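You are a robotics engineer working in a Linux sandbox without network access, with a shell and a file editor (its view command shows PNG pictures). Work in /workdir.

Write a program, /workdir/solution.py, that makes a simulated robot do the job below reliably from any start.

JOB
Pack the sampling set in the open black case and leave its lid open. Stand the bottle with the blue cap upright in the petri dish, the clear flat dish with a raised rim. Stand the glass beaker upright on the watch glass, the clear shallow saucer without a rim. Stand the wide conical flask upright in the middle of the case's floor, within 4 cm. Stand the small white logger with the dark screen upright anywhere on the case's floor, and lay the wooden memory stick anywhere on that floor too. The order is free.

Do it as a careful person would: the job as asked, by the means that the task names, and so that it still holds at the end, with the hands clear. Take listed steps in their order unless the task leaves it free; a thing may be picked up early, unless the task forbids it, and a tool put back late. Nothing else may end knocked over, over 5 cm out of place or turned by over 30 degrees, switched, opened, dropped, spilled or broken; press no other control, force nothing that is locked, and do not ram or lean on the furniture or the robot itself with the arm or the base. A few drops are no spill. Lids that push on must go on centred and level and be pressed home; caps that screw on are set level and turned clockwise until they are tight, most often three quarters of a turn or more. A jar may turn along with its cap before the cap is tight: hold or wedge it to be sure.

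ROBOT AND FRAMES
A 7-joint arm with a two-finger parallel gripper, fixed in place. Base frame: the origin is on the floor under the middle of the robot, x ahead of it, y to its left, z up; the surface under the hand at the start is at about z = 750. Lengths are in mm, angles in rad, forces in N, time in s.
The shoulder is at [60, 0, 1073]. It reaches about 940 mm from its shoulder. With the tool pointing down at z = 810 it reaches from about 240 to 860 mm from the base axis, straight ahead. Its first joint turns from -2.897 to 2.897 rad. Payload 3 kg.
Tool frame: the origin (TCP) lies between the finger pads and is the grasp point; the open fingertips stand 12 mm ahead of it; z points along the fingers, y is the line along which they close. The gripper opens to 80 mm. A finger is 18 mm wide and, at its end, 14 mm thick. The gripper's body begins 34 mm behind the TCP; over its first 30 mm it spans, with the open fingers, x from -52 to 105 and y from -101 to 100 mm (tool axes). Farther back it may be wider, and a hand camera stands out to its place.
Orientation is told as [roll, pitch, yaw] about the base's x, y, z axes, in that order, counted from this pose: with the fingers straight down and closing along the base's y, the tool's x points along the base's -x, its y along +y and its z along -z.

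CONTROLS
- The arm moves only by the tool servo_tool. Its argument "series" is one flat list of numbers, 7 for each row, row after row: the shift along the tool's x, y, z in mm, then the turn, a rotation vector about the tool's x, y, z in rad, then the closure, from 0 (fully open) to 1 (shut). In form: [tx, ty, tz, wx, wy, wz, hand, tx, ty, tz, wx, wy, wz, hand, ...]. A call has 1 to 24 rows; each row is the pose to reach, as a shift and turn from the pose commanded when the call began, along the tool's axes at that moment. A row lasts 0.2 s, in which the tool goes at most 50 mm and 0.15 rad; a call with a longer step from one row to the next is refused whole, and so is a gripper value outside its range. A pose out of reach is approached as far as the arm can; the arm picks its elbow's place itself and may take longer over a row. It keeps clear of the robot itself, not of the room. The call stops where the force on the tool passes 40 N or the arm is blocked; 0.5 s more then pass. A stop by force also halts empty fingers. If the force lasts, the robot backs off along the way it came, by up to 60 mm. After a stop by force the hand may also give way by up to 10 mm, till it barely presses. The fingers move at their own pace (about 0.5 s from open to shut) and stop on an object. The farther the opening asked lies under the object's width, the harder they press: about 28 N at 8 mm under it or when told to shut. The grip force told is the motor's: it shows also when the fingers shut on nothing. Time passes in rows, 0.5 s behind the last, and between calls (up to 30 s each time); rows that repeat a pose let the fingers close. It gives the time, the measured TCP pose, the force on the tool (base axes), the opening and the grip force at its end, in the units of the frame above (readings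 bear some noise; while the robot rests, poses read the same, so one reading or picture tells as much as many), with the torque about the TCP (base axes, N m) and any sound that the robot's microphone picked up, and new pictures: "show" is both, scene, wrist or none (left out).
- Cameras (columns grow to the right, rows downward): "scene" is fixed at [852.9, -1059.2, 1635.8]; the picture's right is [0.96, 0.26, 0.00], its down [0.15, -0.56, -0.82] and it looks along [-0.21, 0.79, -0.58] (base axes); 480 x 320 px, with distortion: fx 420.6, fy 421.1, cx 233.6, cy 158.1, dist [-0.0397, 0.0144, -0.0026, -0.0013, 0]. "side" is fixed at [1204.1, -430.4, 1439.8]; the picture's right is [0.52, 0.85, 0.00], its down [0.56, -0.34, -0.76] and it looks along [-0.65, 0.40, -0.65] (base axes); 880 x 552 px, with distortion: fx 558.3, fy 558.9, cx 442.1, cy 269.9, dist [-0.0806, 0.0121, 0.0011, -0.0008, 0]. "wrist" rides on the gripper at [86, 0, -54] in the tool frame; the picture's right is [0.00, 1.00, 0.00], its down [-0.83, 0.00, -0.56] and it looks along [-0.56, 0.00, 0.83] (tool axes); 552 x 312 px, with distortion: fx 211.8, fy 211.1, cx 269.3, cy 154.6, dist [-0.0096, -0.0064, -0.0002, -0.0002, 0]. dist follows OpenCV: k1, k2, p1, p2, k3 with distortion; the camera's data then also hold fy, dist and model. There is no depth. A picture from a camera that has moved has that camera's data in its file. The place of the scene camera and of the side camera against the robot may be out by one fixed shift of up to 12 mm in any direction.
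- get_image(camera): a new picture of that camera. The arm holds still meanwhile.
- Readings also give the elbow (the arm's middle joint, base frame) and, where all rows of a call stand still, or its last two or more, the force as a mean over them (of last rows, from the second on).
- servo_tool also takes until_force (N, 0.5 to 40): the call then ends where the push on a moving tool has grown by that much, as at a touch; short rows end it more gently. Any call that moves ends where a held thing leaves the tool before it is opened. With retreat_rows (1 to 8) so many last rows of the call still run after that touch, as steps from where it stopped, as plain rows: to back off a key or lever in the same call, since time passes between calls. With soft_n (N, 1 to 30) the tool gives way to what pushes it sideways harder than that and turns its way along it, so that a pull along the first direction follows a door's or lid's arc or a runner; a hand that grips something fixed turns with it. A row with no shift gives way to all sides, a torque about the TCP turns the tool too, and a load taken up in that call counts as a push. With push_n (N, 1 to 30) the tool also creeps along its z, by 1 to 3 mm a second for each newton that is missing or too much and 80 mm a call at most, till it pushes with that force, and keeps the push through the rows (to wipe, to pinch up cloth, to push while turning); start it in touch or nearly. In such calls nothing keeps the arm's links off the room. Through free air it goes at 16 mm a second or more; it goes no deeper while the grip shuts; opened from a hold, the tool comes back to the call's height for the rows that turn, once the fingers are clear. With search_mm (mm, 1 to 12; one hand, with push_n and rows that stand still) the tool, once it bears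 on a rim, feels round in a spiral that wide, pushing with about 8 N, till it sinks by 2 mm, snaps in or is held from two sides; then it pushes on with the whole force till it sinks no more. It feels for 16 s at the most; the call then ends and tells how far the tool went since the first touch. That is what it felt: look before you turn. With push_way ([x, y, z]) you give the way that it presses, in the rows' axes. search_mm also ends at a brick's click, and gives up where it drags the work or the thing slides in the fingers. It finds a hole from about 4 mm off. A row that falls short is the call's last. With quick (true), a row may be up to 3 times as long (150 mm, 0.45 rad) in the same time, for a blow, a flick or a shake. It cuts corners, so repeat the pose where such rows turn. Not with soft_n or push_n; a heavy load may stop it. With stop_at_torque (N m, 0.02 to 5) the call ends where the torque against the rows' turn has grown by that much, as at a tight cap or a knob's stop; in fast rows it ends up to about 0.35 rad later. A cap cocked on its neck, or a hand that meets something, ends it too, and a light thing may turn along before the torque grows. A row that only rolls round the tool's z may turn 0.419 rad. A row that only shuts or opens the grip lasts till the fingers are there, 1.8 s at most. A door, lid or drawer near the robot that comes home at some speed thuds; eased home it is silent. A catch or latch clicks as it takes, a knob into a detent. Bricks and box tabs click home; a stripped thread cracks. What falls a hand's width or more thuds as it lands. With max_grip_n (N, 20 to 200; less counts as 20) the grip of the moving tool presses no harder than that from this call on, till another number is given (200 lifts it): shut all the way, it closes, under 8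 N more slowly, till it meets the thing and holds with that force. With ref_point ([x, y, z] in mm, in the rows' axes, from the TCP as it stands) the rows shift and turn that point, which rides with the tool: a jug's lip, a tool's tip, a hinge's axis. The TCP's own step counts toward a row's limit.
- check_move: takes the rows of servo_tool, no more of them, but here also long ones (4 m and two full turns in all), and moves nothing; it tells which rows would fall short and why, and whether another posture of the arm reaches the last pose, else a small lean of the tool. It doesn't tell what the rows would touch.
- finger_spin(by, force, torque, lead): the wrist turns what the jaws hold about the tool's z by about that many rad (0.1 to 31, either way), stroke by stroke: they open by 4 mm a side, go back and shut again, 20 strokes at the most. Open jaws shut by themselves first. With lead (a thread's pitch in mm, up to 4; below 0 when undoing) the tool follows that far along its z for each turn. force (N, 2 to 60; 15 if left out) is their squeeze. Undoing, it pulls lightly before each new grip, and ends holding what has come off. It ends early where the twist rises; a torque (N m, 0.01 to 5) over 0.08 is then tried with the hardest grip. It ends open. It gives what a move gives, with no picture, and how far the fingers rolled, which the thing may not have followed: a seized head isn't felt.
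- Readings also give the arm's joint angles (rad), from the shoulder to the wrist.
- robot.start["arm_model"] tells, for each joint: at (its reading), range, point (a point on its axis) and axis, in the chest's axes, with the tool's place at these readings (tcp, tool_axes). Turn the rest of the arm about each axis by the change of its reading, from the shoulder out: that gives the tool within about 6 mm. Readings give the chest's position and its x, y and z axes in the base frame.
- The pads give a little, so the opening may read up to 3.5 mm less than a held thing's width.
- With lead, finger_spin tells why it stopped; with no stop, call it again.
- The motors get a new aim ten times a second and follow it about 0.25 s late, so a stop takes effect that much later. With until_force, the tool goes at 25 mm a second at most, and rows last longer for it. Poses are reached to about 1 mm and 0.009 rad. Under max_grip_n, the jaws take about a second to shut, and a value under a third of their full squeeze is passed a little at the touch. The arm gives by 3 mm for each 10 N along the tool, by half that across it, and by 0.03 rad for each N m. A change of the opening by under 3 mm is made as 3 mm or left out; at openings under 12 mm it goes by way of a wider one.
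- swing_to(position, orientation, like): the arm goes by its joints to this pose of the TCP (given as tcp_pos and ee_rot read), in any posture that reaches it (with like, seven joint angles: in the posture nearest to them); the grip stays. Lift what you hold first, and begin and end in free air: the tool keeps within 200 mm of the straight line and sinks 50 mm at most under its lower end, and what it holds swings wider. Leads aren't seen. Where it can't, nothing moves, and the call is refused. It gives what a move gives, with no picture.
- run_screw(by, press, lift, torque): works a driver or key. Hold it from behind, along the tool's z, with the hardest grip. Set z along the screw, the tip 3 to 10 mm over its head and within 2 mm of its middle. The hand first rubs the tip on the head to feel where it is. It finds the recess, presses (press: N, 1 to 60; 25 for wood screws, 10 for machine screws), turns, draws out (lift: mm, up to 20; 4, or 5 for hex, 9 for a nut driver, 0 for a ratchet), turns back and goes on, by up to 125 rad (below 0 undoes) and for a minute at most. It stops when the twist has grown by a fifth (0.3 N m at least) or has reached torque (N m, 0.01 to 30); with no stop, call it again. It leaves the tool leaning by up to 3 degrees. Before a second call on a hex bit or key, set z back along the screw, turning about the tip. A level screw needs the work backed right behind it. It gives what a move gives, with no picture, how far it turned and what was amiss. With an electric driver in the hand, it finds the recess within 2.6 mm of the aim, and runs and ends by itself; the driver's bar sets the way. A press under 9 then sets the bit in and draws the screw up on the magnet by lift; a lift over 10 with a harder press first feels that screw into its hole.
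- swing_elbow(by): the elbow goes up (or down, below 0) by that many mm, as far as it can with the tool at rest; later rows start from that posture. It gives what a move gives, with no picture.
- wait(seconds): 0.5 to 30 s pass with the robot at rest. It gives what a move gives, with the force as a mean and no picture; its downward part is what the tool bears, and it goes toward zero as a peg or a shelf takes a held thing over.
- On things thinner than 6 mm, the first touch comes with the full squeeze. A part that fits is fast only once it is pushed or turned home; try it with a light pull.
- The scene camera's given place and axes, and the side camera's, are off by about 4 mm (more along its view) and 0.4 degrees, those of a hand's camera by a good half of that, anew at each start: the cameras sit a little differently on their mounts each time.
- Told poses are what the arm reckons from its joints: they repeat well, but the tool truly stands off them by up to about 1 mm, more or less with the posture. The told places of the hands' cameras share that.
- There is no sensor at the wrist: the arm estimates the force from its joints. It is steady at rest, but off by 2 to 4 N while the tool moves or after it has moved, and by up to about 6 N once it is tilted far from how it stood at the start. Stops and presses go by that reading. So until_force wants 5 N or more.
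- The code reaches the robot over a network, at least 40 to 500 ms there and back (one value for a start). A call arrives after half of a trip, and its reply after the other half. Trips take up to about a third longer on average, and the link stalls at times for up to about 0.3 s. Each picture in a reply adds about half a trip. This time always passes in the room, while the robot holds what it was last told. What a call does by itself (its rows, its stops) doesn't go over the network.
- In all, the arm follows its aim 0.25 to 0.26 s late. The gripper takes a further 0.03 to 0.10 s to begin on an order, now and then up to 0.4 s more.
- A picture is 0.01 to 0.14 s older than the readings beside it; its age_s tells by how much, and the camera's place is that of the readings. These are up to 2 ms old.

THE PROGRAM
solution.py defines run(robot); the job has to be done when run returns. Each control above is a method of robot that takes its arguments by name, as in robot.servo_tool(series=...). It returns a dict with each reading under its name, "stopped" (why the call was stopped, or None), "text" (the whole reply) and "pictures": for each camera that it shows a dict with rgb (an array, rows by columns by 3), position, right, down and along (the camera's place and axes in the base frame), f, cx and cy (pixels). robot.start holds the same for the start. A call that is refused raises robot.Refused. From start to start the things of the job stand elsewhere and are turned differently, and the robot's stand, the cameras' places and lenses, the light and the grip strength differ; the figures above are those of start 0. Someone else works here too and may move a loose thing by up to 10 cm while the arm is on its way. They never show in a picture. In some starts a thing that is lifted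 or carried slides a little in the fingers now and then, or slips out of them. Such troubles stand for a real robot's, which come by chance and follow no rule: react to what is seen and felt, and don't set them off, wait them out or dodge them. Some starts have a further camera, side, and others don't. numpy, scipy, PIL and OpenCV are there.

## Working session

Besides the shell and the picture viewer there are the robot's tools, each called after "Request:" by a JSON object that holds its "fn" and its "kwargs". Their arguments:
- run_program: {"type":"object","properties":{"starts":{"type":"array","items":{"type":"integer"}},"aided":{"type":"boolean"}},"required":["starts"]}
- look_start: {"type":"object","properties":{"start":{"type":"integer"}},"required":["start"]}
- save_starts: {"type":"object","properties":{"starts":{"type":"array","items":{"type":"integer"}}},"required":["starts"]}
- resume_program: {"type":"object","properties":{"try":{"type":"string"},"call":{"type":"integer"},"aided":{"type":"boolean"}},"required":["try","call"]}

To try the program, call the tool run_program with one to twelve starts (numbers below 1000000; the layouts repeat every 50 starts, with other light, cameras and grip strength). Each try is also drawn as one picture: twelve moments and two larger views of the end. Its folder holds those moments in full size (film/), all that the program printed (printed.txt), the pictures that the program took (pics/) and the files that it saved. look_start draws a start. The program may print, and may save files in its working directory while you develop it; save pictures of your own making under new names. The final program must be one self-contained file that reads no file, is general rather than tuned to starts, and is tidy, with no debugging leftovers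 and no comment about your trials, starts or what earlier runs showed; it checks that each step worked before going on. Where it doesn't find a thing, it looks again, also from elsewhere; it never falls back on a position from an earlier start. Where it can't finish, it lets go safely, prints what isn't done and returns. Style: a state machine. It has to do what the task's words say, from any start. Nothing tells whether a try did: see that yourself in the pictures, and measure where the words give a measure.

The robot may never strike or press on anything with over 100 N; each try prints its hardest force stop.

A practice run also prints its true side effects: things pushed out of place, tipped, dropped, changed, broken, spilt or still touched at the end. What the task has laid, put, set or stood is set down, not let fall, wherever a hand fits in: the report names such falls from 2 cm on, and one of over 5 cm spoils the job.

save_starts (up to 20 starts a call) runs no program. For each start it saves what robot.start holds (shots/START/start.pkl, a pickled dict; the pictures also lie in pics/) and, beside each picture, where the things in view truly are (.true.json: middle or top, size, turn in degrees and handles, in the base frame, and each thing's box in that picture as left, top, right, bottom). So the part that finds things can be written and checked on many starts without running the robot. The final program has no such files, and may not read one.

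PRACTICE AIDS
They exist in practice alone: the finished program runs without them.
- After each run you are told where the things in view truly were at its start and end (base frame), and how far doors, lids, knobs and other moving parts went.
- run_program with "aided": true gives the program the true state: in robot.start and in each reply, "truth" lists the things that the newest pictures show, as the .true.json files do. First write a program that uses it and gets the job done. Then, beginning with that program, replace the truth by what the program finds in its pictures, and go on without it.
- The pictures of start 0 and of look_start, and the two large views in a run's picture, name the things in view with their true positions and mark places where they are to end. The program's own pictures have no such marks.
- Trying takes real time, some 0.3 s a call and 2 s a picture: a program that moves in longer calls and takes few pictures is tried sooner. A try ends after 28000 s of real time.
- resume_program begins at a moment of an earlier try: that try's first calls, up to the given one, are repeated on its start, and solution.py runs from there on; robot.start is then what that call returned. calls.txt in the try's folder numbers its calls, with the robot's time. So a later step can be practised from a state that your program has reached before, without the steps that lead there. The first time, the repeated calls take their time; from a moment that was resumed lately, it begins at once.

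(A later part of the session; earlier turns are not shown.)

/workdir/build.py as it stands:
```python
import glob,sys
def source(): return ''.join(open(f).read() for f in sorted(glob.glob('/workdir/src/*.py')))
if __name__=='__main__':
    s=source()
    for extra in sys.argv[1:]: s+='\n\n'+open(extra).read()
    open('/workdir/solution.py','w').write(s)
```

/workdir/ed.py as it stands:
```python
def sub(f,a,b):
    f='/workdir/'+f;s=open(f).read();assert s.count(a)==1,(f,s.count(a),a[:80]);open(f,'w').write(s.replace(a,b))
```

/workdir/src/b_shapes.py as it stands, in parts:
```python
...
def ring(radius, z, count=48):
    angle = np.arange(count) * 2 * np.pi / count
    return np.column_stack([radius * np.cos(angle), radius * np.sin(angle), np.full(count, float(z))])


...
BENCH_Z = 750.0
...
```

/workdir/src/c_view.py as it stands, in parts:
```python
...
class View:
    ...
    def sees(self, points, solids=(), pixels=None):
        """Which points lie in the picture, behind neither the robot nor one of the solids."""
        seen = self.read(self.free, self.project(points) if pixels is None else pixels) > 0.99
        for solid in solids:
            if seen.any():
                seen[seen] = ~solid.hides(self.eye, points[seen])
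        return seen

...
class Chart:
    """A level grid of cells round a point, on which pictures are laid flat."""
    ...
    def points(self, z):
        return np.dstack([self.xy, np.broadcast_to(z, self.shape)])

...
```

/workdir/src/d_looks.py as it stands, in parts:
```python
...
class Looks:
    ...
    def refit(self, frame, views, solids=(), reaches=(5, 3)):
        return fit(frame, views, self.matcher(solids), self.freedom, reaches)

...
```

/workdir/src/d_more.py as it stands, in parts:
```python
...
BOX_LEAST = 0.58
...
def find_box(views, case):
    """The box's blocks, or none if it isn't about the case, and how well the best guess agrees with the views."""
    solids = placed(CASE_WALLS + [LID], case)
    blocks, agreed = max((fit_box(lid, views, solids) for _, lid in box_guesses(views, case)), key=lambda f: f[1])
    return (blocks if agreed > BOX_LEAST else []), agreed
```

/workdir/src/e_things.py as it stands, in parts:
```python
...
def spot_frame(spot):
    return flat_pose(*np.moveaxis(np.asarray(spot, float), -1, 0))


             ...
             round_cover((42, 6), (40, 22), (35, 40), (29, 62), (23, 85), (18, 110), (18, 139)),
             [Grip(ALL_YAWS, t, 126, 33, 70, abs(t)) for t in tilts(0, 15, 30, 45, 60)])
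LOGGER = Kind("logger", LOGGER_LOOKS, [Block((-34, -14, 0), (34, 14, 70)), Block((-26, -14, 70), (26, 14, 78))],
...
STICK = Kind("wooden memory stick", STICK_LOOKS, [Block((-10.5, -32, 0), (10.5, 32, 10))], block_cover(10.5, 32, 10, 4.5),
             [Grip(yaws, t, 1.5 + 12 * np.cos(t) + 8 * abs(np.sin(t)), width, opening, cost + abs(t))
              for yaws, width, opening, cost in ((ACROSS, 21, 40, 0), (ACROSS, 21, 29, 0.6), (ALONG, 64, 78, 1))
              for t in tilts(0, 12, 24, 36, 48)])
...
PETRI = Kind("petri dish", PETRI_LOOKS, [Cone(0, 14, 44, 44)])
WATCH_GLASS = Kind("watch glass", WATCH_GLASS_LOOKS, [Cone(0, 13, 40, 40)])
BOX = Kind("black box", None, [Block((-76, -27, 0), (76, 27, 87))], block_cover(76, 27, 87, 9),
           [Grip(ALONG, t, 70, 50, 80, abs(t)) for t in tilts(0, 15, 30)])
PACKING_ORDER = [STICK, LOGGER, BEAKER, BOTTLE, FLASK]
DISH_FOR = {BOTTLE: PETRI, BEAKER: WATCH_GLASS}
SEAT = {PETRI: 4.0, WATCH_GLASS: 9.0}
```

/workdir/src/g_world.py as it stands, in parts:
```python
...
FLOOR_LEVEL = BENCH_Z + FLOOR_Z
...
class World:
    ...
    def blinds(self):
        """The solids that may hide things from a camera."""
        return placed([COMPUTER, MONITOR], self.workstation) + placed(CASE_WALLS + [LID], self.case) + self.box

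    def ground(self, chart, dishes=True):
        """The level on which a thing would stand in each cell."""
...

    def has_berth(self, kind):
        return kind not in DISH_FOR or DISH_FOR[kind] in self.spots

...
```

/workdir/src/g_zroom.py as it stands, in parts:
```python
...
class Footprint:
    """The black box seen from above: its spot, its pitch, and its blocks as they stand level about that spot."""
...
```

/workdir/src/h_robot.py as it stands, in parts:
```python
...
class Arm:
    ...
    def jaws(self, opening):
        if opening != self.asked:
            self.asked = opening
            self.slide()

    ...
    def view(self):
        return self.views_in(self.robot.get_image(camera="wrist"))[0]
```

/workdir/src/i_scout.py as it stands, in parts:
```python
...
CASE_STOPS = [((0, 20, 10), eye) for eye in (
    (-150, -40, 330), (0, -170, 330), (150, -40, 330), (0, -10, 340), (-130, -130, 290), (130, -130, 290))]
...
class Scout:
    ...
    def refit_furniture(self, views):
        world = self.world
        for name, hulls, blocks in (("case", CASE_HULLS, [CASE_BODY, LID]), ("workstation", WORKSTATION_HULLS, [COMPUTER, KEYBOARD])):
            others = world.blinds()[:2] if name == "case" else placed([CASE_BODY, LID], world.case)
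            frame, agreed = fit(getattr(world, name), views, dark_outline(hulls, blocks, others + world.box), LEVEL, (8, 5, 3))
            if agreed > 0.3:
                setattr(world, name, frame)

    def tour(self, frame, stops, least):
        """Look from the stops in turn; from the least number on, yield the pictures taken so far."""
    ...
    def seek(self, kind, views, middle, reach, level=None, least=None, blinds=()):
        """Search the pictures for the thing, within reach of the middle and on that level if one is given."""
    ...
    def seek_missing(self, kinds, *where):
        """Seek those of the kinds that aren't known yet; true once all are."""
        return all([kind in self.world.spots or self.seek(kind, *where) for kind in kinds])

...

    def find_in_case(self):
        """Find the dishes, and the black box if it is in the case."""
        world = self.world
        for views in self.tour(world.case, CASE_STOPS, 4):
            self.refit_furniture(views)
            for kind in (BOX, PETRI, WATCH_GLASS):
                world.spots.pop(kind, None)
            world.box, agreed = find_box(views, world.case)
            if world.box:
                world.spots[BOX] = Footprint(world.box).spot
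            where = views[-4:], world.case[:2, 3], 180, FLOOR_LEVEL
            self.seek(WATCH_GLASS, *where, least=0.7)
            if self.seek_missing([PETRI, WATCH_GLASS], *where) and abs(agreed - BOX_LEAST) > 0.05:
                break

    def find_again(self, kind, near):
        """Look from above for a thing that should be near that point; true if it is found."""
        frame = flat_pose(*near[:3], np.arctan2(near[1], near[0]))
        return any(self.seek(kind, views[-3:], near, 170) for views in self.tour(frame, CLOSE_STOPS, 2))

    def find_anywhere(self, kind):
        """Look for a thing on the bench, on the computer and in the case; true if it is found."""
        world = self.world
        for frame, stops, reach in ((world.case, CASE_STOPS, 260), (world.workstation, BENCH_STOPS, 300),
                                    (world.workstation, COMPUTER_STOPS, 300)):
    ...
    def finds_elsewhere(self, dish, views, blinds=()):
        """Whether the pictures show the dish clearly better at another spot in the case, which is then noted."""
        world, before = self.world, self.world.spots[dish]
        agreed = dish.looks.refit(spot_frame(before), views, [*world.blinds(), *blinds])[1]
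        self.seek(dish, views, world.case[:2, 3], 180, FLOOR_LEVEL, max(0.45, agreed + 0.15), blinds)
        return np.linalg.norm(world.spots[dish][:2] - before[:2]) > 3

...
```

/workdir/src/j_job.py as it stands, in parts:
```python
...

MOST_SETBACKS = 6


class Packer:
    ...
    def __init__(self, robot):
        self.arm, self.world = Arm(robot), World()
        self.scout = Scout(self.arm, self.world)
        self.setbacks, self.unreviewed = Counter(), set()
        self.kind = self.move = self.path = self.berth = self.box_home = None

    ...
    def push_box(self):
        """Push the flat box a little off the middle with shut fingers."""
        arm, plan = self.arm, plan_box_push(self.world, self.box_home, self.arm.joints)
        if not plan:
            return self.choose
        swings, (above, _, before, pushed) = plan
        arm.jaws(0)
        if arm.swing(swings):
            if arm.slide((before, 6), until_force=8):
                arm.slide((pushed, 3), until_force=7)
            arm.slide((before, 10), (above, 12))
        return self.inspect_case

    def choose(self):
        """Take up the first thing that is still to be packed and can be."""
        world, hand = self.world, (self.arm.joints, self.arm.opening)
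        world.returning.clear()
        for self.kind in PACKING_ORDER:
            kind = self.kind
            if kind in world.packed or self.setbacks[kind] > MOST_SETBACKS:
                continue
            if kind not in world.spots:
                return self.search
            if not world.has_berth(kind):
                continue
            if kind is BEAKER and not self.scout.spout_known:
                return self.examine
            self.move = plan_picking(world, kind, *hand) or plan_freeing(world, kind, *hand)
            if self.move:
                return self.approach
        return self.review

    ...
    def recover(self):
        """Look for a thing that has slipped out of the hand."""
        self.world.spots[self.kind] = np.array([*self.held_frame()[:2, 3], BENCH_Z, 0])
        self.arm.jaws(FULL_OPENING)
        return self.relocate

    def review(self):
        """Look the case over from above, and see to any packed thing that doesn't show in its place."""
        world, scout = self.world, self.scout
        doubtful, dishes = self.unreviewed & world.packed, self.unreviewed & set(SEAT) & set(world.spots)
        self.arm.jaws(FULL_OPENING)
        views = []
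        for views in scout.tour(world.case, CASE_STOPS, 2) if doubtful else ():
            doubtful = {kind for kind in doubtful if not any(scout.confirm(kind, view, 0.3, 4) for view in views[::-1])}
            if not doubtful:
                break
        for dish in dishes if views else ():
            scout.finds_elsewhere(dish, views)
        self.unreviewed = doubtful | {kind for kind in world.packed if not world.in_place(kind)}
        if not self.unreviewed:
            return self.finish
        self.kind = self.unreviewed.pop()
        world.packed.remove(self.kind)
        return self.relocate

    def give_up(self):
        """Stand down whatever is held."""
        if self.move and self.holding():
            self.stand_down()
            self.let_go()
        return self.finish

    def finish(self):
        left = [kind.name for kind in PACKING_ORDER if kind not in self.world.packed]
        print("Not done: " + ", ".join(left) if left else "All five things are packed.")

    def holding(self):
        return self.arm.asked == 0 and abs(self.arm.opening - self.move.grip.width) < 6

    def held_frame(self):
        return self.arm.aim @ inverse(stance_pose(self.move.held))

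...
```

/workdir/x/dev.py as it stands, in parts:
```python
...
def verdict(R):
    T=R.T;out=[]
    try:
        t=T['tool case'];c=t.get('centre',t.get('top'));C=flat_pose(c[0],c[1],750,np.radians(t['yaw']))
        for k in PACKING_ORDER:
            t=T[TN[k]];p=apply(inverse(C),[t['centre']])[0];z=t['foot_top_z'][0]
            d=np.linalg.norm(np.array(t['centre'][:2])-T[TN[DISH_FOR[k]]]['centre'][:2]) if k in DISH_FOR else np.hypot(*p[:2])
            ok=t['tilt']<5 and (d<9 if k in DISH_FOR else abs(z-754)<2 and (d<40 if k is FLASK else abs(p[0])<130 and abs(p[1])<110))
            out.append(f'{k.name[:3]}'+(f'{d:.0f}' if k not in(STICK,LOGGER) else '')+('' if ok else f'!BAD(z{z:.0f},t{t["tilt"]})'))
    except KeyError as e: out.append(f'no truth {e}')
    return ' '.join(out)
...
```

View /workdir/v/a.png

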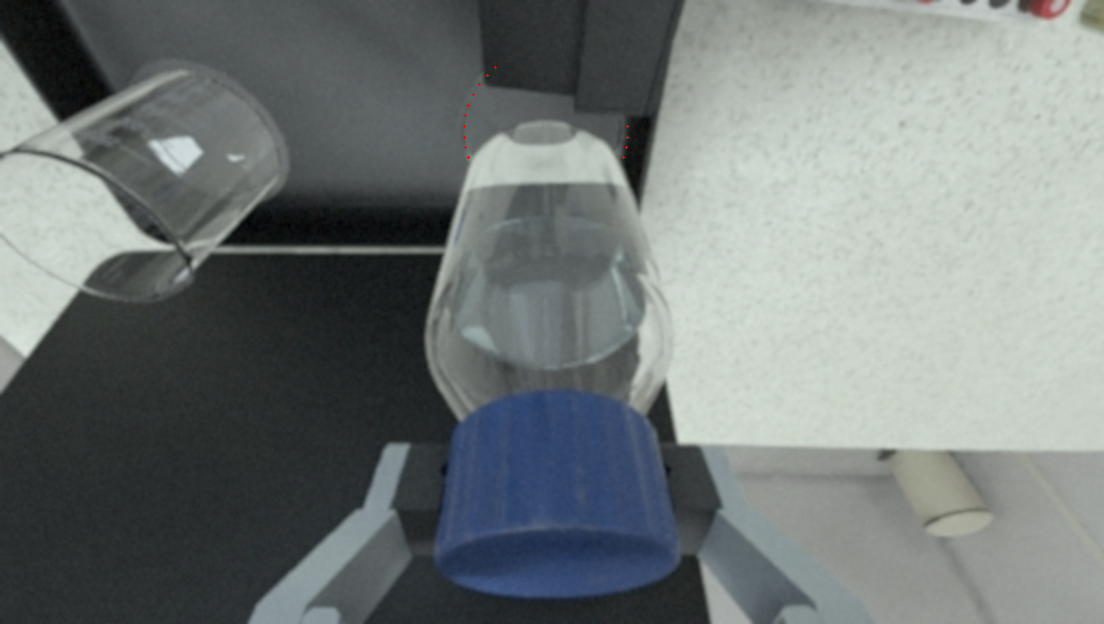

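```bash
cd /workdir && python - <<'EOF'
from ed import sub
f='src/i_scout.py'
sub(f,'''        """Whether the pictures show the dish clearly better at another spot in the case, which is then noted."""
        world, before = self.world, self.world.spots[dish]
        agreed = dish.looks.refit(spot_frame(before), views, [*world.blinds(), *blinds])[1]
        self.seek(dish, views, world.case[:2, 3], 180, FLOOR_LEVEL, max(0.45, agreed + 0.15), blinds)
''','''        """Whether the pictures show the dish's spot, but the dish clearly better at another, which is then noted."""
        world, before, solids = self.world, self.world.spots[dish], [*self.world.blinds(), *blinds]
        if any(view.sees(before[:3] + ring(dish.radius, dish.height), solids).mean() > 0.4 for view in views):
            agreed = dish.looks.refit(spot_frame(before), views, solids)[1]
            self.seek(dish, views, world.case[:2, 3], 180, FLOOR_LEVEL, max(0.45, agreed + 0.18), blinds)
''')
sub(f,'''    def find_in_case(self):
        """Find the dishes, and the black box if it is in the case."""
        world = self.world
        for views in self.tour(world.case, CASE_STOPS, 4):
            self.refit_furniture(views)
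            for kind in (BOX, PETRI, WATCH_GLASS):
                world.spots.pop(kind, None)
            world.box, agreed = find_box(views, world.case)
            if world.box:
                world.spots[BOX] = Footprint(world.box).spot
            where = views[-4:], world.case[:2, 3], 180, FLOOR_LEVEL
            self.seek(WATCH_GLASS, *where, least=0.7)
            if self.seek_missing([PETRI, WATCH_GLASS], *where) and abs(agreed - BOX_LEAST) > 0.05:
                break
''','''    def find_in_case(self):
        """Find the dishes, and the black box if it is in the case."""
        world = self.world
        for views in self.tour(world.case, CASE_STOPS, 4):
            self.refit_furniture(views)
            world.spots.pop(BOX, None)
            world.box, agreed = find_box(views, world.case)
            if world.box:
                world.spots[BOX] = Footprint(world.box).spot
            if self.seek_dishes(list(SEAT), views) and abs(agreed - BOX_LEAST) > 0.05:
                break

    def seek_dishes(self, dishes, views):
        """Seek the dishes afresh, a plainly seen watch glass first, since it could pass for the petri dish."""
        where = views[-4:], self.world.case[:2, 3], 180, FLOOR_LEVEL
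        for dish in dishes:
            self.world.spots.pop(dish, None)
        if WATCH_GLASS in dishes:
            self.seek(WATCH_GLASS, *where, least=0.7)
        return self.seek_missing(dishes, *where)

    def find_dishes_again(self, dishes):
        return any(self.seek_dishes(dishes, views) for views in self.tour(self.world.case, CASE_STOPS, 4))
''')
f='src/j_job.py'
sub(f,'''        if not self.unreviewed:
            return self.finish
''','''        if not self.unreviewed:
            return self.finish if not world.unpacked() or self.second_round else self.start_over
''')
sub(f,'''    def give_up(self):
''','''    def start_over(self):
        """Give whatever is still unpacked a few more goes, with a fresh look at its dish."""
        self.second_round = True
        for kind in self.world.unpacked():
            self.setbacks[kind] = min(self.setbacks[kind], MOST_SETBACKS - 3)
        dishes = [dish for kind, dish in DISH_FOR.items() if kind in self.world.unpacked()]
        if dishes:
            self.scout.find_dishes_again(dishes)
        return self.choose

    def give_up(self):
''')
sub(f,'''        left = [kind.name for kind in PACKING_ORDER if kind not in self.world.packed]
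''','''        left = [kind.name for kind in self.world.unpacked()]
''')
sub(f,'''        self.setbacks, self.unreviewed = Counter(), set()
''','''        self.setbacks, self.unreviewed, self.second_round = Counter(), set(), False
''')
sub(f,'''        for self.kind in PACKING_ORDER:
            kind = self.kind
            if kind in world.packed or self.setbacks[kind] > MOST_SETBACKS:
''','''        for kind in world.unpacked():
            self.kind = kind
            if self.setbacks[kind] > MOST_SETBACKS:
''')
sub(f,'''            arm.jaws(0)
            if self.holding() and''','''            arm.jaws(self.move.grip.width - SQUEEZE)
            if self.holding() and''')
sub(f,'''        return self.arm.asked == 0 and abs(self.arm.opening - self.move.grip.width) < 6
''','''        return self.arm.asked < self.move.grip.width and abs(self.arm.opening - self.move.grip.width) < 6
''')
sub(f,"MOST_SETBACKS = 6\n","MOST_SETBACKS = 6\nSQUEEZE = 11.0\n")
sub(f,'''        self.world.spots[self.kind] = np.array([*self.held_frame()[:2, 3], BENCH_Z, 0])
''','''        below = Chart(self.held_frame()[:2, 3], 0, 1)
        self.world.spots[self.kind] = np.append(below.points(self.world.ground(below)), 0)
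''')
sub('src/g_world.py','''    def has_berth(self''','''    def unpacked(self):
        return [kind for kind in PACKING_ORDER if kind not in self.packed]

    def has_berth(self''')
sub('x/dev.py',"ok=t['tilt']<5 and","ok=(t['tilt']<5 or k is STICK) and")
EOF
grep -h -B1 -A0 "^try_hold" runs/013_*/log.txt | grep servo | awk '{print $(NF-1)}' | sort -n | uniq -c | awk '{printf "%s x%s; ",$2,$1}'; python t24.py 009 010 012 013 2>&1 | awk '{print $5,$6}' | sort | uniq -c | sort -rn | head -5; python t24.py 013 | tail -20
```

```text
20.1 x2; 20.2 x2; 20.3 x1; 20.4 x1; 27.7 x2; 27.9 x3; 35.1 x1; 35.2 x1; 35.3 x1; 35.4 x1; 35.6 x1; 36.2 x2; 36.3 x2; 36.5 x1; 37.0 x1; 45.2 x1; 45.5 x1; 45.6 x2; 45.7 x1; 46.2 x1; 46.4 x1; 46.5 x2; 46.6 x1; 62.9 x2; 63.2 x1; 67.8 x1; 67.9 x2; 68.3 x1; 68.4 x1; 68.5 x2; 68.6 x1; 70.2 x1; 70.3 x2; 70.5 x1;      47 False [0.
      1 g0.66 False
      1 g0.62 False
      1 g0.60 False
      1 g0.54 False
117 beaker t-30 g0.71 False [0. 0.] | off: True [-0.75  0.63] 0.2s
117 bottle t-30 g0.33 False [0. 0.] | off: False [-0.71 29.99] 0.0s
128 beaker t-15 g0.55 False [0. 0.] | off: False [ 17.41 -24.43] 0.2s
128 bottle t-10 g0.42 False [0. 0.] | off: False [-17.41  24.43] 0.2s
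151 beaker t-22 g0.74 False [0. 0.] | off: True [ 0.23 -0.84] 0.2s
151 bottle t-20 g0.49 False [0. 0.] | off: True [1.03 0.23] 0.4s
168 beaker t -8 g0.60 False [0. 0.] | off: True [-0.02  0.31] 0.1s
168 bottle t-20 g0.42 False [0. 0.] | off: False [29.99  0.71] 0.3s
212 beaker t-15 g0.73 False [0. 0.] | off: True [0.83 0.59] 0.2s
212 bottle t-10 g0.41 False [0. 0.] | off: False [-29.91   2.38] 0.0s
220 beaker t-15 g0.55 False [0. 0.] | off: False [29.96  1.49] 0.2s
220 bottle t-20 g0.31 False [0. 0.] | off: False [-29.96  -1.49] 0.0s
221 beaker t-15 g0.74 False [0. 0.] | off: True [0.85 1.88] 0.3s
221 bottle t-10 g0.30 False [0. 0.] | off: False [-22.43  19.92] 0.2s
221 bottle t-10 g0.00 False [0. 0.] | off: False [-22.43  19.92] 0.0s
222 beaker t-15 g0.72 False [0. 0.] | off: True [0.77 0.25] 0.2s
222 bottle t-20 g0.49 False [0. 0.] | off: True [0.24 1.63] 0.3s
```

```bash
cd /workdir && sed -i 's/Grip(ALL_YAWS, t, 126, 33, 70/Grip(ALL_YAWS, t, 126, 35, 70/' src/e_things.py && python build.py x/dev.py
```

```text
(no output)
```

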